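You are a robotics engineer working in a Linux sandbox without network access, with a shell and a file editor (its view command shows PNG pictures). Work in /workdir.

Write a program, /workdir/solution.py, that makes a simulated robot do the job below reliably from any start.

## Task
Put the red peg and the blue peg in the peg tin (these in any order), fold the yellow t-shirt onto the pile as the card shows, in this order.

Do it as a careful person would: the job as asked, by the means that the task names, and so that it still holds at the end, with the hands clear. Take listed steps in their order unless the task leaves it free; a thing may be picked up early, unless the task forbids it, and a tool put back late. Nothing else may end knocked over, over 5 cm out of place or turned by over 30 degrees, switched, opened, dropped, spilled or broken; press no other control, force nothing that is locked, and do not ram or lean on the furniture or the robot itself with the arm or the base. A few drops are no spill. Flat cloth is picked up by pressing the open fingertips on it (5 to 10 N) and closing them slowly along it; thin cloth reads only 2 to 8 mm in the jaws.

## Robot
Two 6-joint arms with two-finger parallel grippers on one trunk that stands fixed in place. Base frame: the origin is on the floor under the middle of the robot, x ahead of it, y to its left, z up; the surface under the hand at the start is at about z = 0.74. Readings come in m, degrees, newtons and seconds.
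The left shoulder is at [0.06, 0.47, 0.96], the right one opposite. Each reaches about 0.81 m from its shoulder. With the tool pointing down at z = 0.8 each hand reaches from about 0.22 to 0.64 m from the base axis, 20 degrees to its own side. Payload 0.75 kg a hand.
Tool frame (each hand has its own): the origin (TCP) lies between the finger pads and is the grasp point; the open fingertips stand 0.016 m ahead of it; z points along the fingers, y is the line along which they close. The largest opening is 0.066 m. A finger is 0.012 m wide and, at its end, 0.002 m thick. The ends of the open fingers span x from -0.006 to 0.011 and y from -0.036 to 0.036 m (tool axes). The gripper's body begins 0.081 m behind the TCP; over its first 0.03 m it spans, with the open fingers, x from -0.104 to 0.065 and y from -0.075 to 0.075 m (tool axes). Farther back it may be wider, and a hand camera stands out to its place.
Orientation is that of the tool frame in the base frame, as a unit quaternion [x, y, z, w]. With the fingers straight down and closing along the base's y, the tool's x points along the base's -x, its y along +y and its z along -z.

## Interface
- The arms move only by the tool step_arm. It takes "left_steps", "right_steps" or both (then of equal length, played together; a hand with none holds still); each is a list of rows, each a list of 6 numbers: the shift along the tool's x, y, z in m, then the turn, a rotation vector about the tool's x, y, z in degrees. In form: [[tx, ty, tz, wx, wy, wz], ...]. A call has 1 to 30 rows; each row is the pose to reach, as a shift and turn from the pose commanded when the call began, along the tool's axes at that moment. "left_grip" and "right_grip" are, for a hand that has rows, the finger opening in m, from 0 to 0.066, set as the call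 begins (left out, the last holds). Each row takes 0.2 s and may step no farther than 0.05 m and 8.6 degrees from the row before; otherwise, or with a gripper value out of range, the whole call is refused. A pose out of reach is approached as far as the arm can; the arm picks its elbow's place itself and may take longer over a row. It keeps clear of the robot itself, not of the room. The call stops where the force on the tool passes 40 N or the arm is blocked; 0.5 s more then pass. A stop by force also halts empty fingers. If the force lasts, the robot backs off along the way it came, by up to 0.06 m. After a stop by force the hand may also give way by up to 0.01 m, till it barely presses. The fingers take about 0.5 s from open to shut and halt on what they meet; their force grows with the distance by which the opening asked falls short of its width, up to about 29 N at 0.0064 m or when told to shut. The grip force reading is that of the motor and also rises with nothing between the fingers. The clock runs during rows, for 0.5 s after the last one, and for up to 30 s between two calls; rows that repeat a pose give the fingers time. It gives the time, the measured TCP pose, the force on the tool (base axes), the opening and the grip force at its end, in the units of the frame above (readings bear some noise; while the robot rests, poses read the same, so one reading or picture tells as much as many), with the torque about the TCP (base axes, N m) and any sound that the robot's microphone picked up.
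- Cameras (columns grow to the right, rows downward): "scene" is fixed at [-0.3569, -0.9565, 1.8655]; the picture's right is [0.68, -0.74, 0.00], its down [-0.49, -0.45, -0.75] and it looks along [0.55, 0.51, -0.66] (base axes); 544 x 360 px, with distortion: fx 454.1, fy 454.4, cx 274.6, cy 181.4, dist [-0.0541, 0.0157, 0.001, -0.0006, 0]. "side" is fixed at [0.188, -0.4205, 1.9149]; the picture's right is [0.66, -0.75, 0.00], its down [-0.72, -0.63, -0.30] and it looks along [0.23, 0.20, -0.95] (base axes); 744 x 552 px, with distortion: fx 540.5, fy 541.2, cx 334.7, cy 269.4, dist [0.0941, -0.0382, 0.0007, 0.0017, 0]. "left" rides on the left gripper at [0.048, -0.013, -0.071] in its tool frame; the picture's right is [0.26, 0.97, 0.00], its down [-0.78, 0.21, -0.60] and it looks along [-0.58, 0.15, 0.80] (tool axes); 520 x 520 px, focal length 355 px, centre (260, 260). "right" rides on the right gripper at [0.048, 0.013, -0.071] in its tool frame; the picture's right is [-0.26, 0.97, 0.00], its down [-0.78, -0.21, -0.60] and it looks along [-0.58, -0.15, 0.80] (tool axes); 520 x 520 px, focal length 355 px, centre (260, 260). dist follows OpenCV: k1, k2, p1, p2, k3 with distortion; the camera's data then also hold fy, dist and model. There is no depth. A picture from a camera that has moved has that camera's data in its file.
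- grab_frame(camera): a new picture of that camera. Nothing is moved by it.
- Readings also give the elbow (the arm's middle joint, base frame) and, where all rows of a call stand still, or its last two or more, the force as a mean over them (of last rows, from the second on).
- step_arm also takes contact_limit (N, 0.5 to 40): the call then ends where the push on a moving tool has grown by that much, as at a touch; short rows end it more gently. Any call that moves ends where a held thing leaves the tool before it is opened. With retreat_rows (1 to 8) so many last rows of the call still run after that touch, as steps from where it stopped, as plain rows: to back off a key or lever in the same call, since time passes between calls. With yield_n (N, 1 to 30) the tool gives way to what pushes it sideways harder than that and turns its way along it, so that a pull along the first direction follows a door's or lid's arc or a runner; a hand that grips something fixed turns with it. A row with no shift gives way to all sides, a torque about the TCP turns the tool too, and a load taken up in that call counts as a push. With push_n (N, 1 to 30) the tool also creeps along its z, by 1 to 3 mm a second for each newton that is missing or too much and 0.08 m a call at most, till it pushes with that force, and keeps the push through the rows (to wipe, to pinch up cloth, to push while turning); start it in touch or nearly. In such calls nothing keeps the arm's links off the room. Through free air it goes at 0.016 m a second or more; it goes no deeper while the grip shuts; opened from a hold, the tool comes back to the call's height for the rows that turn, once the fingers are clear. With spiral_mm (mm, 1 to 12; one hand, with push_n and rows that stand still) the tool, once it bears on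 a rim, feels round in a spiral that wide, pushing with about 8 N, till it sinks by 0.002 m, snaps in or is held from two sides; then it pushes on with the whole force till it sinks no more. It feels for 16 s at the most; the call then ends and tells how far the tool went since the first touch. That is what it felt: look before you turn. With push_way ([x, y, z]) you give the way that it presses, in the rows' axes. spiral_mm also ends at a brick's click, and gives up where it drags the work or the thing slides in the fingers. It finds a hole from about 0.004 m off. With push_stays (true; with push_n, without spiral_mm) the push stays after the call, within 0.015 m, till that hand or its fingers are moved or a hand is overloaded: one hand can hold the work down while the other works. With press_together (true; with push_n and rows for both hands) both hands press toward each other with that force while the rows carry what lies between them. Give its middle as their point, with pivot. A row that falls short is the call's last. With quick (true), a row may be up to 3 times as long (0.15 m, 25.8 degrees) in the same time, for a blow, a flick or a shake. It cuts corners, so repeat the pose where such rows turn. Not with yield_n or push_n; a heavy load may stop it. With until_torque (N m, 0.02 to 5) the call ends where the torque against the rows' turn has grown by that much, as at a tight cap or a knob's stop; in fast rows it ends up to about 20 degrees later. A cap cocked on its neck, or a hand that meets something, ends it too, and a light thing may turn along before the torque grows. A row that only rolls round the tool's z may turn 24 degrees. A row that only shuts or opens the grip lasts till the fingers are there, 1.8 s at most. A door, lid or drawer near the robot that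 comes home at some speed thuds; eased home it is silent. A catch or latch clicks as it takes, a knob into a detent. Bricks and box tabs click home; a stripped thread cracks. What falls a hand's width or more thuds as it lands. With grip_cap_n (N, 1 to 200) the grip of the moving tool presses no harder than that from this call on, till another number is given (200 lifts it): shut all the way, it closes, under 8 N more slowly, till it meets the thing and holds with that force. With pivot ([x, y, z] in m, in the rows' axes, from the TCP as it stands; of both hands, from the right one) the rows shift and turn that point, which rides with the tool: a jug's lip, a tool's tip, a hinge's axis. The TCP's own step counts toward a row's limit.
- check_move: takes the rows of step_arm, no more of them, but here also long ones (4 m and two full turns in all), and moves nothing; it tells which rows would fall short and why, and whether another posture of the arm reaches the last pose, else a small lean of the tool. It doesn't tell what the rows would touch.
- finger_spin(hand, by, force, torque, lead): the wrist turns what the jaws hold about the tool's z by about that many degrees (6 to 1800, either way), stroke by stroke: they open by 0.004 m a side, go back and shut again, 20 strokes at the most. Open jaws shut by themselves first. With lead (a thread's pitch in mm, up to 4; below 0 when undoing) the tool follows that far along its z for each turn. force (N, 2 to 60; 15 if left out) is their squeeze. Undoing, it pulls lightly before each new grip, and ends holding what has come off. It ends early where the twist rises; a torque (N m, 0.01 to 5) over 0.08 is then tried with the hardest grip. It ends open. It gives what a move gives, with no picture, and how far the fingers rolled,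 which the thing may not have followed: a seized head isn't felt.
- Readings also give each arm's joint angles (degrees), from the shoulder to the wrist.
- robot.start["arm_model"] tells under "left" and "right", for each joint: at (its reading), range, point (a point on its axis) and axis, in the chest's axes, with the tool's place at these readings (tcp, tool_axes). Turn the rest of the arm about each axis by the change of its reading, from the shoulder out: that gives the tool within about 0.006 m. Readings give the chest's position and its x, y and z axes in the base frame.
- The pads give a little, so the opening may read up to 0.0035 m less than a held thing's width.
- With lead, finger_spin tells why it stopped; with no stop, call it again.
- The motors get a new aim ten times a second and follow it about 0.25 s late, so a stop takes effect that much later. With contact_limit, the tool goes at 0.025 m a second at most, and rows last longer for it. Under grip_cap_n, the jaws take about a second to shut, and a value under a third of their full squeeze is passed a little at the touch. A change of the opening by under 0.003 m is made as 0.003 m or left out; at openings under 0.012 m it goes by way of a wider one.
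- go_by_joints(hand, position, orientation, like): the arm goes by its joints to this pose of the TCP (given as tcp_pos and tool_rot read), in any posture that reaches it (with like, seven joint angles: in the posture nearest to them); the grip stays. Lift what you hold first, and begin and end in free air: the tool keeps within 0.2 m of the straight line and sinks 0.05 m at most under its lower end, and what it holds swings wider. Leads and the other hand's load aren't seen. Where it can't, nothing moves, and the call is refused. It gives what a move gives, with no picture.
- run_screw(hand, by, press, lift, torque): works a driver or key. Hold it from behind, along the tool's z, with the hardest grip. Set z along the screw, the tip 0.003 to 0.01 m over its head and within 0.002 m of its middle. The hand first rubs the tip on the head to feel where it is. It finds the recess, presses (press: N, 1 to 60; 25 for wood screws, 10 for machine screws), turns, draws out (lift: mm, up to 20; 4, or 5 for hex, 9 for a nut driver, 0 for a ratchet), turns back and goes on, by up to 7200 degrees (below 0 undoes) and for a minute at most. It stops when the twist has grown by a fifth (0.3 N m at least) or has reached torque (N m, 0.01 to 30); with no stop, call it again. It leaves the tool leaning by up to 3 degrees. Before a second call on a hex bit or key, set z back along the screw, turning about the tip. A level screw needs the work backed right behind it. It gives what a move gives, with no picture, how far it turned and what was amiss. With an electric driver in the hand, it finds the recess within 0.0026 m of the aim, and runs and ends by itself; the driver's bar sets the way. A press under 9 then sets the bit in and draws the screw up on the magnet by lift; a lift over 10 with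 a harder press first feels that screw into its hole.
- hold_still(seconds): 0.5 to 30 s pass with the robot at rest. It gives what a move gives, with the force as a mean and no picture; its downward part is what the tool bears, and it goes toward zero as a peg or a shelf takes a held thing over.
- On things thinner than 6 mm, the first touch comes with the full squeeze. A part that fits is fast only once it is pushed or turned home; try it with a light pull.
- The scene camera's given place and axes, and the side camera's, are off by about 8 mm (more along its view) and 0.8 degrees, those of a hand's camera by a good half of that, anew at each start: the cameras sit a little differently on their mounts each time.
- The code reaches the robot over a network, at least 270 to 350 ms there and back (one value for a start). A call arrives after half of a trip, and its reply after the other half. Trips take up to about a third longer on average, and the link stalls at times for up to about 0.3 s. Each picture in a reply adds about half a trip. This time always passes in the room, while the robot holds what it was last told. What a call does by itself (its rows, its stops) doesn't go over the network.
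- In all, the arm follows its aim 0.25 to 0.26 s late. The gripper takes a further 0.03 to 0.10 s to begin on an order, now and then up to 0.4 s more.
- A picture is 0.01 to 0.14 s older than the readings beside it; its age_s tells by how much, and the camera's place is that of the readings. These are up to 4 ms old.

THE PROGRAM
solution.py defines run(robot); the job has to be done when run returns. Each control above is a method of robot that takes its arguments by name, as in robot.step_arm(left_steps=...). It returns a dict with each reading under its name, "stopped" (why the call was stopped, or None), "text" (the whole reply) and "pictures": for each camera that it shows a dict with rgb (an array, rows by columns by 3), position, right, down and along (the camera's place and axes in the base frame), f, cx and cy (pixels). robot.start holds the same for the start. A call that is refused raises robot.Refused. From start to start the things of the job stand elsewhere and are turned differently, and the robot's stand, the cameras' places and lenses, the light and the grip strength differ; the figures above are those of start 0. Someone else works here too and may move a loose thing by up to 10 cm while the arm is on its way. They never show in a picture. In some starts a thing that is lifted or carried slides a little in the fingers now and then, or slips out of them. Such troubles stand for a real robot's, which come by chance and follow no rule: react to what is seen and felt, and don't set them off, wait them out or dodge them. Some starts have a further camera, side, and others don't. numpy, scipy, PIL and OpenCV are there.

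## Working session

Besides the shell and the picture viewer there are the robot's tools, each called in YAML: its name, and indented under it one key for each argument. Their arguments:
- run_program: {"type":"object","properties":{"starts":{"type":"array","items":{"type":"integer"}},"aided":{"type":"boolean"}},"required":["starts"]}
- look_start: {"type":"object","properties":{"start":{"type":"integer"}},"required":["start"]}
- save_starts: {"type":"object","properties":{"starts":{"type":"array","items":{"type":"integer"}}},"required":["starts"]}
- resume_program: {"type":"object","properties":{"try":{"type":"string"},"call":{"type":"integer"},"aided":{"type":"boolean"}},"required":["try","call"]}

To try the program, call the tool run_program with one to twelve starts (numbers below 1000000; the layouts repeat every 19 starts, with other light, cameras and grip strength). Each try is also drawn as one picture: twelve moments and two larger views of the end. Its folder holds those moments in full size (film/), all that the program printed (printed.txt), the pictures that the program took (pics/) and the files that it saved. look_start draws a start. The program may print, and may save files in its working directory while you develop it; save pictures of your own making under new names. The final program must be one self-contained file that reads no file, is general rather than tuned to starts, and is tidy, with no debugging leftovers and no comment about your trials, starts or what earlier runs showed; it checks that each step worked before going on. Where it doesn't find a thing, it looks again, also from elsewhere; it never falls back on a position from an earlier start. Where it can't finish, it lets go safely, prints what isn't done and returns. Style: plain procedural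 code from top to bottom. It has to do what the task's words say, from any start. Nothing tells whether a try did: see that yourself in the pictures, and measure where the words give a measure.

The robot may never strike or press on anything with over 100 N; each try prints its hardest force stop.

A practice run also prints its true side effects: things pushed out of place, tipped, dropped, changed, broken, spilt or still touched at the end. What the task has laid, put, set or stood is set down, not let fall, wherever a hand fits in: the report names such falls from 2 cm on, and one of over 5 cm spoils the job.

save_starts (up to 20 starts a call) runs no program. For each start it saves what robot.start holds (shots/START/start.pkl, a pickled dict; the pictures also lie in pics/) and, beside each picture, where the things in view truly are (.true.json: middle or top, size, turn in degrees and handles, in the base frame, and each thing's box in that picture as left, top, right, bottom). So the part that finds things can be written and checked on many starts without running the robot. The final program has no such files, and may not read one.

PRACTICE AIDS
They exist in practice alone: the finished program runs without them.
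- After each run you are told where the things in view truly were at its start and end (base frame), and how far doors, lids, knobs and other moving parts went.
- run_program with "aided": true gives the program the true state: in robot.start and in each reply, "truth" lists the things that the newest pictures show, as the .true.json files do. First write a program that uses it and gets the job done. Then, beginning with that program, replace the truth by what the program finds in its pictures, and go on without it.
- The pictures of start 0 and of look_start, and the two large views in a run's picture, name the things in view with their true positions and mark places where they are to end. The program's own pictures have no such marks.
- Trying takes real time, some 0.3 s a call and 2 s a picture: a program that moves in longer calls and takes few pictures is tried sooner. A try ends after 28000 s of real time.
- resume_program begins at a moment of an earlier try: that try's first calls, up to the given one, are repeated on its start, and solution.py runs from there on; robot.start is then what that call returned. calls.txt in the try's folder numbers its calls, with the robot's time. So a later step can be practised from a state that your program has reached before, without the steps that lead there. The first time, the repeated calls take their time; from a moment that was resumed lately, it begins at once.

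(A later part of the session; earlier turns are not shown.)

run_program:
  starts: [1532,1533,1534,1535,1536,1537,1538,1539,1540,1541,1542,1543]

```text
start 1532: the program ran to its end; ended at 349 s after 220 calls; force stops 0; side effects: none; picture: runs/079_start1532/film.png
truly, at the start (base frame, m): red peg middle [0.431, 0.008, 0.748], turned 67.0 degrees; wash tin top [0.326, 0.114, 0.744], turned -177.0 degrees; blue peg middle [0.294, -0.12, 0.748], turned 157.0 degrees; yellow t-shirt middle [0.481, -0.33, 0.742], its own corners (two of the hem, then the upper outer ends) [[0.259, -0.508, 0.742], [0.241, -0.176, 0.742], [0.583, -0.072, 0.743], [0.609, -0.576, 0.743]], the middle of its top edge [0.684, -0.319, 0.742], 100% lying open; peg tin middle [0.326, 0.114, 0.757], turned -177.0 degrees; folded blue t-shirt middle [0.366, -0.677, 0.771], turned -87.0 degrees; folded green t-shirt middle [0.377, -0.671, 0.75], turned -90.0 degrees
truly, at the end (base frame, m): red peg middle [0.328, 0.13, 0.752], turned 2.0 degrees; wash tin top [0.325, 0.116, 0.744], turned -177.0 degrees; blue peg middle [0.322, 0.102, 0.752], turned 178.0 degrees; yellow t-shirt middle [0.357, -0.688, 0.795], its own corners (two of the hem, then the upper outer ends) [[0.431, -0.706, 0.789], [0.435, -0.697, 0.794], [0.419, -0.642, 0.79], [0.41, -0.736, 0.797]], the middle of its top edge [0.477, -0.687, 0.783], 26% lying open; folded blue t-shirt middle [0.366, -0.677, 0.771], turned -87.0 degrees; folded green t-shirt middle [0.377, -0.671, 0.75], turned -90.0 degrees; peg tin middle [0.325, 0.116, 0.757], turned -177.0 degrees
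Done.

start 1533: the program ran to its end; ended at 378 s after 237 calls; force stops 1, the hardest at 40 N; side effects: none; picture: runs/079_start1533/film.png
truly, at the start (base frame, m): red peg middle [0.308, 0.075, 0.748], turned 177.0 degrees; wash tin top [0.445, 0.07, 0.744], turned -90.0 degrees; blue peg middle [0.368, -0.081, 0.748], turned -5.0 degrees; yellow t-shirt middle [0.481, -0.279, 0.742], its own corners (two of the hem, then the upper outer ends) [[0.259, -0.458, 0.742], [0.241, -0.125, 0.742], [0.583, -0.021, 0.743], [0.609, -0.526, 0.743]], the middle of its top edge [0.684, -0.269, 0.742], 100% lying open; peg tin middle [0.445, 0.07, 0.757], turned -90.0 degrees
truly, at the end (base frame, m): red peg middle [0.431, 0.073, 0.752], turned 91.0 degrees; wash tin top [0.445, 0.07, 0.744], turned -90.0 degrees; blue peg middle [0.459, 0.075, 0.752], turned -87.0 degrees; yellow t-shirt middle [0.478, -0.707, 0.794], its own corners (two of the hem, then the upper outer ends) [[0.531, -0.62, 0.786], [0.546, -0.697, 0.79], [0.493, -0.63, 0.791], [0.543, -0.71, 0.796]], the middle of its top edge [0.596, -0.666, 0.777], 29% lying open; folded blue t-shirt middle [0.481, -0.705, 0.771], turned -70.0 degrees; folded green t-shirt middle [0.489, -0.694, 0.75], turned -73.0 degrees
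Done.

start 1534: the program ran to its end; ended at 335 s after 206 calls; force stops 0; side effects: none; picture: runs/079_start1534/film.png
truly, at the start (base frame, m): red peg middle [0.376, 0.231, 0.748], turned 10.0 degrees; wash tin top [0.445, 0.12, 0.744], turned -90.0 degrees; blue peg middle [0.341, 0.0, 0.748], turned -35.0 degrees; yellow t-shirt middle [0.481, -0.23, 0.742], its own corners (two of the hem, then the upper outer ends) [[0.259, -0.408, 0.742], [0.241, -0.076, 0.742], [0.583, 0.028, 0.743], [0.609, -0.476, 0.743]], the middle of its top edge [0.684, -0.219, 0.742], 100% lying open; peg tin middle [0.445, 0.12, 0.757], turned -90.0 degrees
truly, at the end (base frame, m): red peg middle [0.418, 0.115, 0.752], turned 90.0 degrees; wash tin top [0.442, 0.121, 0.744], turned -90.0 degrees; blue peg middle [0.455, 0.124, 0.752], turned -90.0 degrees; yellow t-shirt middle [0.397, -0.663, 0.796], its own corners (two of the hem, then the upper outer ends) [[0.477, -0.667, 0.79], [0.472, -0.649, 0.799], [0.443, -0.612, 0.79], [0.461, -0.696, 0.8]], the middle of its top edge [0.51, -0.615, 0.783], 27% lying open; folded blue t-shirt middle [0.411, -0.657, 0.771], turned -80.0 degrees; folded green t-shirt middle [0.422, -0.645, 0.75], turned -82.0 degrees; peg tin middle [0.442, 0.121, 0.757], turned -90.0 degrees
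Done.

start 1535: the program ran to its end; ended at 335 s after 206 calls; force stops 0; side effects: none; picture: runs/079_start1535/film.png
truly, at the start (base frame, m): red peg middle [0.292, 0.034, 0.748], turned 126.0 degrees; wash tin top [0.445, 0.17, 0.744], turned -90.0 degrees; blue peg middle [0.298, 0.289, 0.748], turned -153.0 degrees; yellow t-shirt middle [0.481, -0.18, 0.742], its own corners (two of the hem, then the upper outer ends) [[0.259, -0.358, 0.742], [0.241, -0.026, 0.742], [0.583, 0.078, 0.743], [0.609, -0.426, 0.743]], the middle of its top edge [0.684, -0.169, 0.742], 100% lying open; peg tin middle [0.445, 0.17, 0.757], turned -90.0 degrees
truly, at the end (base frame, m): red peg middle [0.458, 0.169, 0.752], turned 89.0 degrees; wash tin top [0.44, 0.172, 0.744], turned -90.0 degrees; blue peg middle [0.427, 0.169, 0.752], turned -90.0 degrees; yellow t-shirt middle [0.487, -0.585, 0.794], its own corners (two of the hem, then the upper outer ends) [[0.549, -0.528, 0.786], [0.56, -0.573, 0.787], [0.52, -0.518, 0.791], [0.559, -0.619, 0.8]], the middle of its top edge [0.604, -0.548, 0.783], 28% lying open; folded blue t-shirt middle [0.498, -0.577, 0.771], turned -67.0 degrees; folded green t-shirt middle [0.506, -0.569, 0.75], turned -70.0 degrees; peg tin middle [0.44, 0.172, 0.757], turned -90.0 degrees
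Done.

start 1536: the program ran to its end; ended at 381 s after 234 calls; force stops 0; side effects: none; picture: runs/079_start1536/film.png
truly, at the start (base frame, m): red peg middle [0.377, 0.029, 0.748], turned 54.0 degrees; wash tin top [0.346, 0.244, 0.744], turned -176.0 degrees; blue peg middle [0.294, 0.116, 0.748], turned 57.0 degrees; yellow t-shirt middle [0.481, -0.229, 0.742], its own corners (two of the hem, then the upper outer ends) [[0.259, -0.408, 0.742], [0.241, -0.075, 0.742], [0.583, 0.029, 0.743], [0.609, -0.476, 0.743]], the middle of its top edge [0.684, -0.219, 0.742], 100% lying open; peg tin middle [0.346, 0.244, 0.757], turned -176.0 degrees
truly, at the end (base frame, m): red peg middle [0.343, 0.266, 0.752], turned 8.0 degrees; wash tin top [0.346, 0.245, 0.744], turned -176.0 degrees; blue peg middle [0.357, 0.236, 0.752], turned 6.0 degrees; yellow t-shirt middle [0.473, -0.641, 0.794], its own corners (two of the hem, then the upper outer ends) [[0.564, -0.576, 0.787], [0.539, -0.658, 0.79], [0.518, -0.572, 0.792], [0.52, -0.699, 0.798]], the middle of its top edge [0.595, -0.659, 0.774], 28% lying open; peg tin middle [0.346, 0.245, 0.757], turned -176.0 degrees; folded blue t-shirt middle [0.475, -0.631, 0.771], turned -93.0 degrees; folded green t-shirt middle [0.484, -0.631, 0.75], turned -96.0 degrees
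Done.

start 1537: the program ran to its end; ended at 313 s after 196 calls; force stops 0; side effects: none; picture: runs/079_start1537/film.png
truly, at the start (base frame, m): red peg middle [0.328, 0.06, 0.748], turned -82.0 degrees; wash tin top [0.495, 0.12, 0.744], turned -90.0 degrees; blue peg middle [0.392, 0.129, 0.748], turned 123.0 degrees; yellow t-shirt middle [0.531, -0.23, 0.742], its own corners (two of the hem, then the upper outer ends) [[0.309, -0.408, 0.742], [0.291, -0.076, 0.742], [0.633, 0.028, 0.743], [0.659, -0.476, 0.743]], the middle of its top edge [0.734, -0.219, 0.742], 100% lying open; peg tin middle [0.495, 0.12, 0.757], turned -90.0 degrees
truly, at the end (base frame, m): red peg middle [0.51, 0.126, 0.752], turned -90.0 degrees; wash tin top [0.491, 0.123, 0.744], turned -91.0 degrees; blue peg middle [0.478, 0.128, 0.752], turned 90.0 degrees; yellow t-shirt middle [0.449, -0.624, 0.795], its own corners (two of the hem, then the upper outer ends) [[0.533, -0.615, 0.791], [0.54, -0.621, 0.794], [0.487, -0.572, 0.79], [0.503, -0.66, 0.798]], the middle of its top edge [0.556, -0.58, 0.783], 27% lying open; folded blue t-shirt middle [0.455, -0.606, 0.771], turned -76.0 degrees; folded green t-shirt middle [0.465, -0.594, 0.75], turned -78.0 degrees
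Done.

start 1538: the program ran to its end; ended at 343 s after 212 calls; force stops 0; side effects: none; picture: runs/079_start1538/film.png
truly, at the start (base frame, m): red peg middle [0.46, 0.207, 0.748], turned 180.0 degrees; wash tin top [0.545, 0.07, 0.744], turned -90.0 degrees; blue peg middle [0.437, 0.078, 0.748], turned 42.0 degrees; yellow t-shirt middle [0.581, -0.279, 0.742], its own corners (two of the hem, then the upper outer ends) [[0.359, -0.458, 0.742], [0.341, -0.125, 0.742], [0.683, -0.021, 0.743], [0.709, -0.525, 0.743]], the middle of its top edge [0.784, -0.269, 0.742], 100% lying open; peg tin middle [0.545, 0.07, 0.757], turned -90.0 degrees
truly, at the end (base frame, m): red peg middle [0.521, 0.068, 0.752], turned -90.0 degrees; wash tin top [0.535, 0.073, 0.744], turned -88.0 degrees; blue peg middle [0.549, 0.077, 0.752], turned 83.0 degrees; yellow t-shirt middle [0.497, -0.678, 0.796], its own corners (two of the hem, then the upper outer ends) [[0.564, -0.667, 0.789], [0.57, -0.657, 0.793], [0.542, -0.622, 0.791], [0.57, -0.689, 0.797]], the middle of its top edge [0.6, -0.616, 0.783], 28% lying open; folded blue t-shirt middle [0.509, -0.669, 0.771], turned -61.0 degrees; folded green t-shirt middle [0.515, -0.665, 0.75], turned -64.0 degrees
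Done.

start 1539: the program ran to its end; ended at 384 s after 241 calls; force stops 0; side effects: none; picture: runs/079_start1539/film.png
truly, at the start (base frame, m): red peg middle [0.324, 0.203, 0.748], turned -159.0 degrees; wash tin top [0.395, 0.07, 0.744], turned -90.0 degrees; blue peg middle [0.28, 0.014, 0.748], turned 105.0 degrees; yellow t-shirt middle [0.431, -0.28, 0.742], its own corners (two of the hem, then the upper outer ends) [[0.209, -0.458, 0.742], [0.191, -0.126, 0.742], [0.533, -0.022, 0.743], [0.559, -0.526, 0.743]], the middle of its top edge [0.634, -0.269, 0.742], 100% lying open; peg tin middle [0.395, 0.07, 0.757], turned -90.0 degrees
truly, at the end (base frame, m): red peg middle [0.413, 0.068, 0.752], turned -90.0 degrees; wash tin top [0.389, 0.072, 0.744], turned -90.0 degrees; blue peg middle [0.375, 0.077, 0.752], turned 90.0 degrees; yellow t-shirt middle [0.334, -0.706, 0.795], its own corners (two of the hem, then the upper outer ends) [[0.438, -0.69, 0.793], [0.423, -0.734, 0.789], [0.392, -0.649, 0.794], [0.375, -0.743, 0.795]], the middle of its top edge [0.445, -0.732, 0.783], 26% lying open; folded blue t-shirt middle [0.345, -0.71, 0.771], turned -105.0 degrees; folded green t-shirt middle [0.354, -0.709, 0.75], turned -108.0 degrees
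Done.

start 1540: the program ran to its end; ended at 81 s after 53 calls; force stops 0; side effects: none; picture: runs/079_start1540/film.png
truly, at the start (base frame, m): red peg middle [0.322, 0.294, 0.748], turned -81.0 degrees; wash tin top [0.445, 0.22, 0.744], turned -90.0 degrees; blue peg middle [0.41, 0.106, 0.748], turned 21.0 degrees; yellow t-shirt middle [0.481, -0.129, 0.742], its own corners (two of the hem, then the upper outer ends) [[0.259, -0.308, 0.742], [0.241, 0.025, 0.742], [0.583, 0.129, 0.743], [0.609, -0.376, 0.743]], the middle of its top edge [0.684, -0.119, 0.742], 100% lying open; peg tin middle [0.445, 0.22, 0.757], turned -90.0 degrees
truly, at the end (base frame, m): red peg middle [0.274, 0.351, 0.748], turned -88.0 degrees; wash tin top [0.445, 0.22, 0.744], turned -90.0 degrees; blue peg middle [0.41, 0.106, 0.748], turned 21.0 degrees; yellow t-shirt middle [0.481, -0.129, 0.742], its own corners (two of the hem, then the upper outer ends) [[0.259, -0.308, 0.742], [0.241, 0.025, 0.742], [0.583, 0.129, 0.743], [0.609, -0.376, 0.743]], the middle of its top edge [0.684, -0.119, 0.742], 100% lying open; folded blue t-shirt middle [0.393, -0.514, 0.771], turned -94.0 degrees; folded green t-shirt middle [0.403, -0.515, 0.75], turned -97.0 degrees; peg tin middle [0.445, 0.22, 0.757], turned -90.0 degrees
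Not done: the tin lacks the red and the blue peg, and the t-shirt is not folded.

start 1541: the program ran to its end; ended at 373 s after 236 calls; force stops 1, the hardest at 40 N; side effects: none; picture: runs/079_start1541/film.png
truly, at the start (base frame, m): red peg middle [0.291, 0.068, 0.748], turned -33.0 degrees; wash tin top [0.445, 0.12, 0.744], turned -90.0 degrees; blue peg middle [0.454, 0.281, 0.748], turned 5.0 degrees; yellow t-shirt middle [0.481, -0.23, 0.742], its own corners (two of the hem, then the upper outer ends) [[0.259, -0.408, 0.742], [0.241, -0.076, 0.742], [0.583, 0.028, 0.743], [0.609, -0.476, 0.743]], the middle of its top edge [0.684, -0.219, 0.742], 100% lying open; peg tin middle [0.445, 0.12, 0.757], turned -90.0 degrees
truly, at the end (base frame, m): red peg middle [0.424, 0.126, 0.752], turned -90.0 degrees; wash tin top [0.445, 0.12, 0.744], turned -90.0 degrees; blue peg middle [0.457, 0.117, 0.752], turned 90.0 degrees; yellow t-shirt middle [0.373, -0.635, 0.796], its own corners (two of the hem, then the upper outer ends) [[0.472, -0.59, 0.787], [0.438, -0.654, 0.785], [0.425, -0.582, 0.794], [0.422, -0.67, 0.801]], the middle of its top edge [0.489, -0.645, 0.783], 27% lying open; folded blue t-shirt middle [0.38, -0.638, 0.771], turned -93.0 degrees; folded green t-shirt middle [0.389, -0.636, 0.75], turned -96.0 degrees; peg tin middle [0.445, 0.12, 0.757], turned -90.0 degrees
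Done.

start 1542: the program ran to its end; ended at 371 s after 214 calls; force stops 2, the hardest at 40 N; side effects: none; picture: runs/079_start1542/film.png
truly, at the start (base frame, m): red peg middle [0.315, -0.003, 0.748], turned -79.0 degrees; wash tin top [0.495, 0.07, 0.744], turned -90.0 degrees; blue peg middle [0.382, 0.029, 0.748], turned -129.0 degrees; yellow t-shirt middle [0.531, -0.28, 0.742], its own corners (two of the hem, then the upper outer ends) [[0.309, -0.458, 0.742], [0.291, -0.126, 0.742], [0.633, -0.022, 0.743], [0.659, -0.526, 0.743]], the middle of its top edge [0.734, -0.269, 0.742], 100% lying open; peg tin middle [0.495, 0.07, 0.757], turned -90.0 degrees; folded blue t-shirt middle [0.517, -0.669, 0.771], turned -63.0 degrees
truly, at the end (base frame, m): red peg middle [0.504, 0.071, 0.752], turned -89.0 degrees; wash tin top [0.483, 0.071, 0.744], turned -89.0 degrees; blue peg middle [0.475, 0.073, 0.752], turned -90.0 degrees; yellow t-shirt middle [0.52, -0.673, 0.796], its own corners (two of the hem, then the upper outer ends) [[0.555, -0.562, 0.789], [0.592, -0.66, 0.787], [0.541, -0.597, 0.79], [0.586, -0.704, 0.798]], the middle of its top edge [0.638, -0.637, 0.775], 27% lying open; folded blue t-shirt middle [0.517, -0.669, 0.771], turned -63.0 degrees; folded green t-shirt middle [0.523, -0.664, 0.75], turned -65.0 degrees
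Done.

start 1543: the program ran to its end; ended at 344 s after 216 calls; force stops 0; side effects: none; picture: runs/079_start1543/film.png
truly, at the start (base frame, m): red peg middle [0.369, 0.033, 0.748], turned -163.0 degrees; wash tin top [0.418, 0.176, 0.744], turned -157.0 degrees; blue peg middle [0.268, 0.247, 0.748], turned 170.0 degrees; yellow t-shirt middle [0.481, -0.23, 0.742], its own corners (two of the hem, then the upper outer ends) [[0.259, -0.408, 0.742], [0.241, -0.076, 0.742], [0.583, 0.028, 0.743], [0.609, -0.476, 0.743]], the middle of its top edge [0.684, -0.219, 0.742], 100% lying open; peg tin middle [0.418, 0.176, 0.757], turned -157.0 degrees
truly, at the end (base frame, m): red peg middle [0.407, 0.192, 0.752], turned -156.0 degrees; wash tin top [0.417, 0.177, 0.744], turned -157.0 degrees; blue peg middle [0.424, 0.168, 0.752], turned -156.0 degrees; yellow t-shirt middle [0.439, -0.646, 0.796], its own corners (two of the hem, then the upper outer ends) [[0.507, -0.649, 0.79], [0.516, -0.655, 0.79], [0.505, -0.608, 0.792], [0.487, -0.703, 0.811]], the middle of its top edge [0.554, -0.646, 0.783], 25% lying open; folded blue t-shirt middle [0.449, -0.641, 0.771], turned -98.0 degrees; folded green t-shirt middle [0.458, -0.644, 0.75], turned -101.0 degrees; peg tin middle [0.417, 0.177, 0.757], turned -157.0 degrees
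Done.
```

```bash
cd /workdir; ls runs/079_start1540 runs/079_start1540/pics; cat runs/079_start1540/printed.txt; cat runs/079_start1540/calls.txt | head -70
```

```text
runs/079_start1540:
calls.txt
film
film.png
pics
printed.txt
solution.py

runs/079_start1540/pics:
000_left.json
000_left.png
000_right.json
000_right.png
000_scene.json
000_scene.png
000_side.json
000_side.png
003_right.json
003_right.png
006_right.json
006_right.png
008_right.json
008_right.png
011_right.json
011_right.png
015_left.json
015_left.png
017_left.json
017_left.png
020_left.json
020_left.png
022_left.json
022_left.png
025_left.json
025_left.png
027_left.json
027_left.png
040_left.json
040_left.png
042_left.json
042_left.png
044_left.json
044_left.png
047_left.json
047_left.png
050_left.json
050_left.png
052_left.json
052_left.png
055_left.json
055_left.png
057_left.json
057_left.png
060_left.json
060_left.png
062_left.json
062_left.png
065_left.json
065_left.png
Not done: the tin lacks the red and the blue peg, and the t-shirt is not folded.
1 1.9 s step_arm
2 3.9 s step_arm
3 4.2 s grab_frame
4 7.1 s step_arm
5 7.4 s grab_frame
6 10.5 s step_arm
7 10.9 s grab_frame
8 13.1 s step_arm
9 13.4 s grab_frame
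10 17.1 s step_arm
11 19.8 s step_arm
12 20.1 s grab_frame
13 22.0 s step_arm
14 22.4 s grab_frame
15 24.9 s step_arm
16 25.2 s grab_frame
17 28.0 s step_arm
18 28.3 s grab_frame
19 31.0 s step_arm
20 31.4 s grab_frame
21 34.7 s step_arm
22 35.0 s grab_frame
23 36.4 s step_arm
24 37.6 s step_arm
25 38.9 s step_arm
26 39.9 s step_arm
27 41.1 s step_arm
28 42.8 s step_arm
29 44.7 s step_arm
30 46.2 s step_arm
31 48.1 s step_arm
32 48.4 s grab_frame
33 50.9 s step_arm
34 51.3 s grab_frame
35 53.0 s step_arm
36 53.3 s grab_frame
37 56.4 s step_arm
38 56.8 s grab_frame
39 59.5 s step_arm
40 59.8 s grab_frame
41 62.3 s step_arm
42 62.7 s grab_frame
43 64.8 s step_arm
44 65.2 s grab_frame
45 67.1 s step_arm
46 67.5 s grab_frame
47 70.3 s step_arm
48 70.6 s grab_frame
49 73.7 s step_arm
50 74.0 s grab_frame
51 77.0 s step_arm
52 77.3 s grab_frame
53 80.6 s step_arm
```

```bash
cd /workdir; cat src/b_see.py; cat src/d_pegs.py
```

```text
# ---------------------------------------------------------------- plane geometry

def unit(angle):
    return np.array([np.cos(np.radians(angle)), np.sin(np.radians(angle))])


def wrap(angle, period=360.0):
    return (angle + period / 2) % period - period / 2


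def bearing(vector):
    return float(np.degrees(np.arctan2(vector[1], vector[0])))


def to_base(pose, points):
    """Base x, y of points given in the frame of a pose (x, y, heading)."""
    return np.asarray(pose[:2]) + np.asarray(points, float) @ np.array([unit(pose[2]), unit(pose[2] + 90)])


def to_own(pose, points):
    return (np.asarray(points, float)[..., :2] - pose[:2]) @ np.array([unit(pose[2]), unit(pose[2] + 90)]).T


def turned(pose, point, angle):
    """A pose turned about a point of its own frame."""
    return np.array([*(to_base(pose, point) - to_base((0, 0, pose[2] + angle), point)), pose[2] + angle])


def at_height(xy, z):
    return np.array([xy[0], xy[1], z])


def on(pose, u, v, height=0.0):
    """The base point over a place given in a pose's frame."""
    return at_height(to_base(pose, (u, v)), TABLE + height)


def way(heading):
    return at_height(unit(heading), 0)


# ---------------------------------------------------------------- pictures

def finger_outlines(hand):
    return [f if hand == "right" else f * [-1, 1] + [519, 0] for f in FINGERS]


def locate_fingers(hand, grey):
    """Finds the dark, open fingertips in all pictures so far, and from them how the camera sits on its mount."""
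    state[hand + "_brightest"] = np.maximum(state.get(hand + "_brightest", grey), grey)
    brightest = cv2.copyMakeBorder(state[hand + "_brightest"], 20, 20, 20, 20, cv2.BORDER_REPLICATE)
    bell = cv2.getGaussianKernel(121, 30, cv2.CV_32F)
    outlines, rows, moved = [], [], []
    for outline, depth in zip(finger_outlines(hand), (0.1012, 0.0912)):
        col, row = outline[0] + 20
        shape = cv2.fillPoly(np.zeros((121, 121), np.float32), [(outline - outline[0] + 60).astype(np.int32)], 1)
        edge = (cv2.GaussianBlur(shape, (0, 0), 8) - cv2.GaussianBlur(shape, (0, 0), 1)) * (bell @ bell.T)
        match = cv2.matchTemplate(brightest[row - 115:row + 116, col - 115:col + 116], edge - edge.mean(), cv2.TM_CCORR)
        _, best, _, place = cv2.minMaxLoc(match)
        if best < 0.2 * np.abs(edge).sum():
            return
        shift = np.array(place) - 55
        outlines.append(outline + shift)
        x, y = (outlines[-1][0] - CENTRE) / FOCAL
        rows += [(-1, 0, x), (0, -1, y)]
        moved += list(shift * depth / FOCAL)
    state[hand + "_fingers"] = outlines
    state[hand + "_mount"] = np.linalg.lstsq(np.array(rows), np.array(moved), rcond=None)[0]


def wrist_error(hand, position, orientation):
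    """The turn from the tool's orientation as it is read to the true one."""
    along = orientation[:, 2]
    across = at_height(unit(bearing(position - 0.2 * along - SHOULDER[hand]) + 90), 0)
    turn = np.radians(state.get(hand + "_error", np.zeros(3))) @ np.array([across, np.cross(across, along), along])
    return Rotation.from_rotvec(turn).as_matrix()


def hulls(mask):
    """A mask with each of its larger patches filled out to its convex hull."""
    closed = cv2.morphologyEx(mask.astype(np.uint8), cv2.MORPH_CLOSE, np.ones((5, 5)))
    filled = np.zeros_like(closed)
    for contour in cv2.findContours(closed, cv2.RETR_EXTERNAL, cv2.CHAIN_APPROX_NONE)[0]:
        if len(contour) > 100:
            cv2.fillConvexPoly(filled, cv2.convexHull(contour), 1)
    return filled > 0


def colour_cast(warm, gold, green):
    """How much warmer than usual a picture shows the bare table."""
    wood = (green > 0.75 * np.percentile(green, 90)) & (gold - 0.7 * warm < 0.33) & (warm > 0)
    return np.clip([np.median(warm[wood]), np.median(gold[wood])] - WOOD, 0, 0.3) if wood.sum() > 1000 else np.zeros(2)


def make_view(hand, picture, position, orientation, is_open=True):
    """A picture with its camera's data and a layer for each colour: 1 where it is, -1 where not, 0 where hidden."""
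    view = {"hand": hand, "tool": (position, orientation), "f": picture["f"], "centre": np.array([picture["cx"], picture["cy"]]),
            "axes": np.array([picture["right"], picture["down"], picture["along"]], float),
            "position": np.array(picture["position"], float), "rgb": picture["rgb"]}
    red, green, blue = cv2.split(cv2.GaussianBlur(picture["rgb"].astype(np.float32), (0, 0), 1.0) + 4)
    view["grey"] = np.log(red + green + blue)
    free = np.ones(picture["rgb"].shape[:2], np.uint8)
    if is_open:
        locate_fingers(hand, view["grey"])
        for outline in state.get(hand + "_fingers", finger_outlines(hand)):
            cv2.fillPoly(free, [outline.astype(np.int32)], 0)
        free = cv2.erode(free, np.ones((17, 17) if hand + "_fingers" in state else (61, 61), np.uint8))
    else:
        cv2.fillPoly(free, [HELD_PEG.astype(np.int32)], 0)
    warm, gold = np.log(red / green), np.log(green / blue)
    cast = state.setdefault(hand + "_cast", colour_cast(warm, gold, green))
    warm, gold = warm - cast[0], gold - cast[1]
    lit = np.maximum(np.maximum(red, green), blue) > 30
    yellow, glare = gold - 0.7 * warm, green > 180                          # colours are paler in glare
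    wood = max(np.median(np.append(yellow[(green > 120) & (gold > 0.17) & (yellow < 0.33)], 0.2)), 0.12)
    view["free"] = free.astype(np.float32)
    for name, mask in (("yellow", lit & (warm > -0.02) & np.where(glare, yellow > 0.1 + 1.5 * wood, (yellow > 0.4) & (gold > 0.5))),
                       ("red", lit & (warm > 0.55) & (warm - gold > 0.4)),
                       ("blue", lit & (warm + gold < -0.08) & (gold < np.where(green > 110, 0, -0.12))),
                       ("cool", lit & (warm + gold < 0.15)),
                       ("green", hulls((free > 0) & (green > 20) & (warm < 0.05) & (red < 190) & (gold > 0) & (gold < 0.6)
                                       & (gold - warm > 0.09)))):
        view[name] = np.where(mask, 1, -1).astype(np.float32) * view["free"]
    return view


def sample(view, layer, points, z):
    """A layer of the picture at base points x, y on the height z; 0 where it doesn't show them."""
    tcp, turn = view["tool"][0], wrist_error(view["hand"], *view["tool"])
    points = np.concatenate([points, np.full(points.shape[:-1] + (1,), z)], -1)
    rays = ((points - tcp) @ turn + tcp - view["position"]) @ view["axes"].T - state.get(view["hand"] + "_mount", 0)
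    pixels = (view["centre"] - 0.5 + view["f"] * rays[..., :2] / np.maximum(rays[..., 2:], 1e-3)).astype(np.float32)
    return cv2.remap(view[layer], np.clip(pixels, -9, 9999), None, cv2.INTER_LINEAR)


def plane(pose, reach, step):
    """A grid of base points around a pose, along its axes, and the same in its own frame."""
    reach = np.broadcast_to(reach, 2)
    own = np.stack(np.meshgrid(*[np.arange(-round(r / step), round(r / step) + 1) * step for r in reach],
                               indexing="ij"), -1)
    return to_base(pose, own), own


def search_outline(view, layer, outline, z, guess, shift, turns, step, left_of=-1.0):
    """Best pose of an outline within `shift` of a guess, turned by one of `turns`.

    Only its part left of `left_of` counts.  Also gives how well the picture agrees with it (-1 to 1)
    and the share of it that the picture shows.
    """
    margin = 0.02
    half = np.round((np.abs(outline).max(0) + margin) / step).astype(int)
    inside = np.zeros(2 * half + 1, np.uint8)
    cv2.fillPoly(inside, [np.round((outline / step + half)[:, ::-1] * 16).astype(np.int32)], 1, shift=4)
    around = cv2.distanceTransform(1 - inside, cv2.DIST_L2, 3) < margin / step
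    shape = np.where(inside > 0, 1, -1.0 * around).astype(np.float32)
    shape[:, (np.arange(shape.shape[1]) - half[1]) * step < left_of] = 0
    best = None
    for heading in guess[2] + np.array(turns, float):
        points, _ = plane((guess[0], guess[1], heading), (half + round(shift / step)) * step, step)
        seen = sample(view, layer, points, z)
        agree = cv2.matchTemplate(seen, shape, cv2.TM_CCORR)
        shown = cv2.matchTemplate(np.abs(seen), np.abs(shape), cv2.TM_CCORR)
        _, score, _, (col, row) = cv2.minMaxLoc(agree - (0.5 if shift > 0.05 else 0.9) * shown)
        if best is None or score > best[0]:
            best = (score, np.array([*points[row + half[0], col + half[1]], heading]), agree[row, col], shown[row, col])
    return best[1], best[2] / max(best[3], 1), best[3] / np.abs(shape).sum()


def fit_outline(views, layer, outline, z, pose, left_of=-1.0, freedom=1, wrists=([],)):
    """Pulls an outline from a nearby pose onto the edges in the views.

    `freedom` tells which of x, y and heading may change.
    With first guesses `wrists`, the wrist's error (pitch, side, roll) is fitted along with it and kept.
    """
    edge = np.concatenate([np.linspace(a, b, int(np.linalg.norm(b - a) / 0.004) + 2)[:-1]
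                           for a, b in zip(outline, np.roll(outline, -1, 0))])
    edge = edge[edge[:, 1] > left_of]
    for view in views:
        mask = (view[layer] > 0).astype(np.uint8)
        view["distance"] = cv2.distanceTransform(mask, cv2.DIST_L2, 5) - cv2.distanceTransform(1 - mask, cv2.DIST_L2, 5)
        view["clear"] = cv2.erode(view["free"], np.ones((9, 9)), borderValue=0)

    def posed(values):
        if len(values) > 3:
            state[views[0]["hand"] + "_error"] = values[3:]
        return pose + values[:3] * [0.01, 0.01, 1] * freedom

    def misfit(values):
        points = to_base(posed(values), edge)[None]
        return np.concatenate([sample(v, "distance", points, z)[0] * (sample(v, "clear", points, z)[0] > 0.99)
                               * (v["position"][2] - z) / 0.4 for v in views] + [0.3 * values])

    def slopes(values):
        return np.stack([misfit(values + d) - misfit(values - d) for d in 0.1 * np.eye(len(values))], 1) / 0.2

    fits = []
    for wrist in wrists:
        rough = least_squares(misfit, np.append(np.zeros(3), wrist), slopes, loss="cauchy", f_scale=8, max_nfev=30)
        fits.append(least_squares(misfit, rough.x, slopes, loss="cauchy", f_scale=2, max_nfev=30))
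    return posed(min(fits, key=lambda fit: fit.cost).x)


def calibrate(views, far, near, layer, outline, z):
    """Finds the wrist's error from an outline that seems to lie at `far` in the first view, from high up,
    and at `near` in the second, from close by.  Gives its true pose.
    """
    hand, high, low = views[0]["hand"], views[0]["tool"][0], views[1]["tool"][0]
    lean = np.degrees((far - near)[:2] / (high[2] - low[2]))
    azimuth = bearing(high - SHOULDER[hand])
    wrist = state.get(hand + "_error", np.zeros(3)) + [lean @ unit(azimuth), lean @ unit(azimuth + 90), 0]
    guesses = [wrist] + [wrist * [0.5, 1, 1] + [0, 0, roll] for roll in (-4, 4)]
    return fit_outline(views, layer, outline, z, near, wrists=guesses)


def blobs(view, layer, z, centre, reach, step=0.002):
    """The connected patches of one colour around a place, as arrays of base points, largest first."""
    points, _ = plane((centre[0], centre[1], 0), reach, step)
    mask = cv2.morphologyEx((sample(view, layer, points, z) > 0).astype(np.uint8), cv2.MORPH_OPEN, np.ones((3, 3)))
    count, labels = cv2.connectedComponents(mask)
    return sorted((points[labels == k] for k in range(1, count)), key=len, reverse=True)


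def find_shirt(view, left_of=-1.0):
    """Pose of the open shirt or of its left part (middle of the hem, heading to the collar), or None."""
    pose = search_outline(view, "yellow", SHIRT, TABLE, (0.3, -0.25, 0), 0.3, range(-40, 41, 5), 0.006, left_of)[0]
    pose, agree, shown = search_outline(view, "yellow", SHIRT, TABLE, pose, 0.05, range(-16, 17, 2), 0.004, left_of)
    return fit_outline([view], "yellow", SHIRT, TABLE + 0.002, pose, left_of) if agree > 0.75 and shown > 0.45 else None


def find_sleeve(view, shirt, side, turns=(0,)):
    """The pose of a shirt whose sleeve would lie as it does in a close view, or None."""
    fits = [search_outline(view, "yellow", SHIRT, TABLE + 0.002, turned(shirt, SLEEVE_GRIP * [1, side], angle), 0.05, [0], 0.002)
            for angle in turns]
    pose, agree, _ = max(fits, key=lambda fit: fit[1])
    return fit_outline([view], "yellow", SHIRT, TABLE + 0.002, pose, freedom=(1, 1, len(turns) > 1)) if agree > 0.8 else None


def measure_cloth(view, z, guess):
    """The rectangle round the yellow cloth near a pose: its middle and heading, its size, and the cloth's points."""
    view["printed"] = np.maximum(view["yellow"], view["red"])
    patches = blobs(view, "printed", z, guess, 0.32)
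    if not patches or len(patches[0]) < 3000:
        return None
    best = None
    for heading in guess[2] + np.arange(-75, 75.1, 0.5):
        low, high = np.percentile(to_own(np.array([0, 0, heading]), patches[0]), (1, 99), axis=0)
        lengthwise = np.argmax(high - low) == 0
        if lengthwise and (best is None or np.prod(high - low) < np.prod(best[1])):
            best = np.array([*to_base((0, 0, heading), (low + high) / 2), heading]), high - low
    return best[0], best[1] / 0.98, patches[0]


def edge_offset(view, point, outward, z):
    """How far beyond a point, in the direction `outward`, the yellow cloth ends; None if that doesn't show."""
    points, own = plane((point[0], point[1], outward), (0.045, 0.015), 0.001)
    profile = sample(view, "yellow", points, z).mean(1)
    end = int(np.argmax(np.cumsum(profile)))
    return own[end, 0, 0] if profile[:end].sum() > 5 and profile[end:].sum() < -5 else None


def find_pile(view):
    """Pose of the folded shirt on top of the pile (middle, heading to the collar), or None."""
    z = PILE_TOP - 0.008
    pose = search_outline(view, "cool", FOLDED, z, (0.45, -0.6, 0), 0.35, range(-90, 90, 6), 0.006)[0]
    turns = [half + turn for half in (0, 180) for turn in range(-6, 7)]
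    pose, agree, shown = search_outline(view, "cool", FOLDED, z, pose, 0.02, turns, 0.002)
    pose[2] = wrap(pose[2])
    return fit_outline([view], "cool", FOLDED, z, pose) if agree > 0.7 and shown > 0.5 else None


def find_tin(view, near, reach):
    """Pose of the tin's rim, or None."""
    pose = search_outline(view, "green", TIN, TIN_RIM, (near[0], near[1], 0), reach, range(0, 180, 8), 0.004)[0]
    pose, agree, shown = search_outline(view, "green", TIN, TIN_RIM, pose, 0.012, range(-8, 9), 0.001)
    return fit_outline([view], "green", TIN, TIN_RIM, pose) if agree > 0.6 and shown > 0.45 else None


def find_peg(view, colour, near, reach, contrast):
    """Pose of a peg (middle, heading to its head) found by its coloured head and its two legs, or None.

    The legs have to stand out by more than `contrast`.
    """
    z = PEG_TOP - 0.003
    across = np.arange(-12, 13) * 0.001
    legs = np.cos(np.pi * (np.abs(across) - 0.004) / 0.004) * (np.abs(across) < 0.009)
    legs -= legs.mean()
    peg = None
    for head in (b for b in blobs(view, colour, z, near, reach, 0.001) if 250 < len(b) < 1500):
        middle = head.mean(0)
        axis = bearing(np.linalg.eigh(np.cov(head.T))[1][:, 1])
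        for heading in [axis + half + turn for half in (0, 180) for turn in range(-16, 17, 2)]:
            points, _ = plane((*(middle - 0.043 * unit(heading)), heading), (0.02, 0.015), 0.001)
            shown = sample(view, "free", points, z).min(1) > 0.99
            if shown.sum() > 12:
                score = np.correlate(np.median(sample(view, "grey", points, z)[shown], 0), legs).max()
                if score > contrast:
                    contrast, peg = score, np.array([*(middle - 0.027 * unit(heading)), heading])
    return peg


# ---------------------------------------------------------------- pegs

PEG_AREA = ((0.44, 0.12), (0.25, 0.36))         # middle and half size of the left hand's part of the table
PEG_LOOKOUTS = [(0.38, 0.15), (0.36, 0.0), (0.38, 0.28), (0.33, -0.1), (0.52, 0.1), (0.3, 0.1), (0.52, 0.3)]


def calibrate_left(shirt):
    """Finds the left wrist's error from the shirt, whose true pose the right hand has measured."""
    views = [look("left", on(shirt, u, v), 0.42) for u, v in ((0.28, 0.2), (0.12, 0.14))]
    guesses = [(pitch, side, 0) for pitch in (-4, 0, 4) for side in (-4, 0, 4)]
    fit_outline(views, "yellow", SHIRT, TABLE + 0.002, shirt, freedom=0, wrists=guesses)
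    agree = max(search_outline(view, "yellow", SHIRT, TABLE + 0.002, shirt, 0.004, [0], 0.004)[1] for view in views)
    if agree < 0.8 or np.abs(state["left_error"]).max() > 9:
        state["left_error"] = np.zeros(3)


def heading_of(orientation):
    return bearing(orientation[:, 1]) - 90


def reaches(point, orientation):
    return all(feasible("left", *tips_at(point + UP * z, orientation)) for z in (-0.004, 0.07))


def grip_over(point, axis):
    """An orientation of the left hand that closes across an axis at a point; None if out of reach."""
    outward = bearing(point - SHOULDER["left"])
    now = np.clip(wrap(heading_of(aim("left")[1]) - outward), -60, 60)
    roll = now + wrap(axis - outward - now, 180)
    rolls = [roll, wrap(roll + 180)] if abs(now) < 35 and abs(roll) > 55 else [roll]
    for angle, roll, direction in product(range(0, 31, 3), rolls, (outward, outward / 2 - 90, 180)):
        orientation = leaning(facing(outward + roll), direction, angle)
        if reaches(point, orientation):
            return orientation
    return None


def locate_tin(tin=None):
    """Finds the tin from close by, and from above if need be.  Gives its pose and the close view, or None."""
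    heading = 0 if tin is None else tin[2]
    for spot in [None] + PEG_LOOKOUTS:
        if spot is not None:
            tin = find_tin(look("left", at_height(spot, TABLE), 0.4), PEG_AREA[0], 0.33)
        for _ in range(3):
            orientation = None if tin is None else grip_over(at_height(tin, TIN_RIM), tin[2])
            if orientation is None:
                break
            view = hover("left", at_height(tin[:2] + 0.035 * orientation[:2, 0], TIN_RIM), orientation, 0.045)
            before, tin = tin, find_tin(view, tin, 0.12)
            if tin is not None and np.linalg.norm(tin[:2] - before[:2]) < 0.015:
                return np.array([*tin[:2], heading + wrap(tin[2] - heading, 180)]), view
    return None


def in_tin(view, colour, tin):
    """The place of a peg's head in the tin's frame; None if it isn't seen in there."""
    places = [to_own(tin, head.mean(0)) for head in blobs(view, colour, PEG_TOP + 0.004, tin, 0.1, 0.001) if len(head) > 60]
    return next((place for place in places if np.all(np.abs(place) < (0.066, 0.033))), None)


def locate_peg(colour, hint=None):
    """Finds a peg from above, then from just over it.  Gives its pose, or None."""
    for spot in ([] if hint is None else [hint[:2]]) + PEG_LOOKOUTS:
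        peg = find_peg(look("left", at_height(spot, TABLE), 0.38), colour, *PEG_AREA, 1.0)
        for _ in range(3):
            orientation = None if peg is None else grip_over(at_height(peg, TABLE), peg[2])
            if orientation is None:
                break
            view = hover("left", at_height(peg[:2] - 0.025 * unit(heading_of(orientation)), TABLE), orientation, 0.065)
            before, peg = peg, find_peg(view, colour, peg, 0.15, 1.5)
            if peg is not None and np.linalg.norm(peg[:2] - before[:2]) < 0.02:
                return peg
    return None


def lower_to(point, orientation, entry=None, grip=None):
    """Brings the left hand's fingertips down to a point, allowing for how the arm trails its command.

    Down to the height of the tin's rim they keep over `entry`.  Gives how far above the point they came to rest.
    """
    entry = point if entry is None else entry
    move("left", [tips_at(entry + UP * height, orientation) for height in (0.07, 0.045)], step=0.03, grip=grip)
    trail = np.zeros(3)
    for stop in (entry + UP * 0.033, entry + UP * 0.021, point + UP * 0.015, point, point):
        trail = 0.3 * trail + 0.7 * (state["left"][0] - reading("left")[0])
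        move("left", [tips_at(stop + trail, orientation)], step=0.012)
        short = reading("left")[0][2] - tips_at(point, orientation)[0][2]
        if short < 0.004 or state["reply"]["left_force"][2] > 10:
            break
    return short


def lift_left(grip=None):
    move("left", [(at_height(reading("left")[0], TIN_RIM + 0.06), aim("left")[1])], step=0.02, grip=grip)


def tin_stayed(tin, orientation):
    """Looks past the peg in the hand at one end of the tin, and tells whether that is still in its place."""
    rim = at_height(tin, TIN_RIM)
    choices = [leaning(orientation, bearing(rim - SHOULDER["left"]), angle) for angle in range(0, 21, 4)]
    poses = [(rim - choice @ (-0.055, -0.062, 0.096), choice) for choice in choices]
    travel("left", *next((pose for pose in poses if feasible("left", *pose)), poses[0]))
    return search_outline(take_picture("left"), "green", TIN, TIN_RIM, tin, 0.008, [0], 0.001)[1] > 0.75


def carry_peg(peg, tin, offset):
    """Takes a peg by its middle and lays it in the tin, `offset` from the middle line, or else back on the table.

    Gives the place where the hand ended.
    """
    home = at_height(peg, TABLE + 0.003)
    grasp = grip_over(home, peg[2])
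    if grasp is None:
        return peg
    lower_to(home, grasp, grip=0.042)
    move("left", [], grip=0.0, hold=2)
    for allowed in (0.011, 0.017):                                          # at last it may lie on the other peg
        lift_left()
        slot, entry = (on(tin, 0, v, 0.009) for v in (offset, np.clip(offset, -0.012, 0.012)))
        release = grip_over(slot, tin[2])
        if release is None or not (holds_peg() and tin_stayed(tin, release) and holds_peg()):
            break
        leant = leaning(release, tin[2] + 90 * np.sign(offset), 12)          # keeps the outer finger off the wall
        if reaches(slot, leant):
            release = leant
        slant = UP * 0.045 * abs((release @ grasp.T @ way(peg[2]))[2])      # one end of the peg hangs this much lower
        if lower_to(slot + slant, release, entry + slant) < allowed:
            move("left", [], grip=gap("left") + 0.008, hold=1)
            break
        offset += 0.003 * np.sign(offset)
    if holds_peg():
        lift_left()
        travel("left", *tips_at(home + UP * 0.07, grasp))
        lower_to(home, grasp)
        move("left", [], grip=0.03, hold=1)
    lift_left(max(gap("left"), 0.022))
    return reading("left")[0]


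def put_pegs_in_tin():
    """Gives the colours of the pegs that are not seen in the tin at the end."""
    missing, tin, hints = ["red", "blue"], None, {}
    for attempt in range(9):
        found = locate_tin(tin)
        if found is None:
            break
        tin, view = found
        places = {colour: in_tin(view, colour, tin) if colour in hints else None for colour in ("red", "blue")}
        missing = [colour for colour, place in places.items() if place is None]
        if not missing or attempt == 8:
            break
        colour = missing[attempt // 3 % len(missing)]
        peg = locate_peg(colour, hints.get(colour))
        if peg is not None:
            taken = [place[1] for place in places.values() if place is not None]
            offset = np.copysign(np.clip(0.026 - abs(taken[0]), 0.012, 0.021), -taken[0]) if taken else 0.012
            hints[colour] = carry_peg(peg, tin, offset)
    return missing
```

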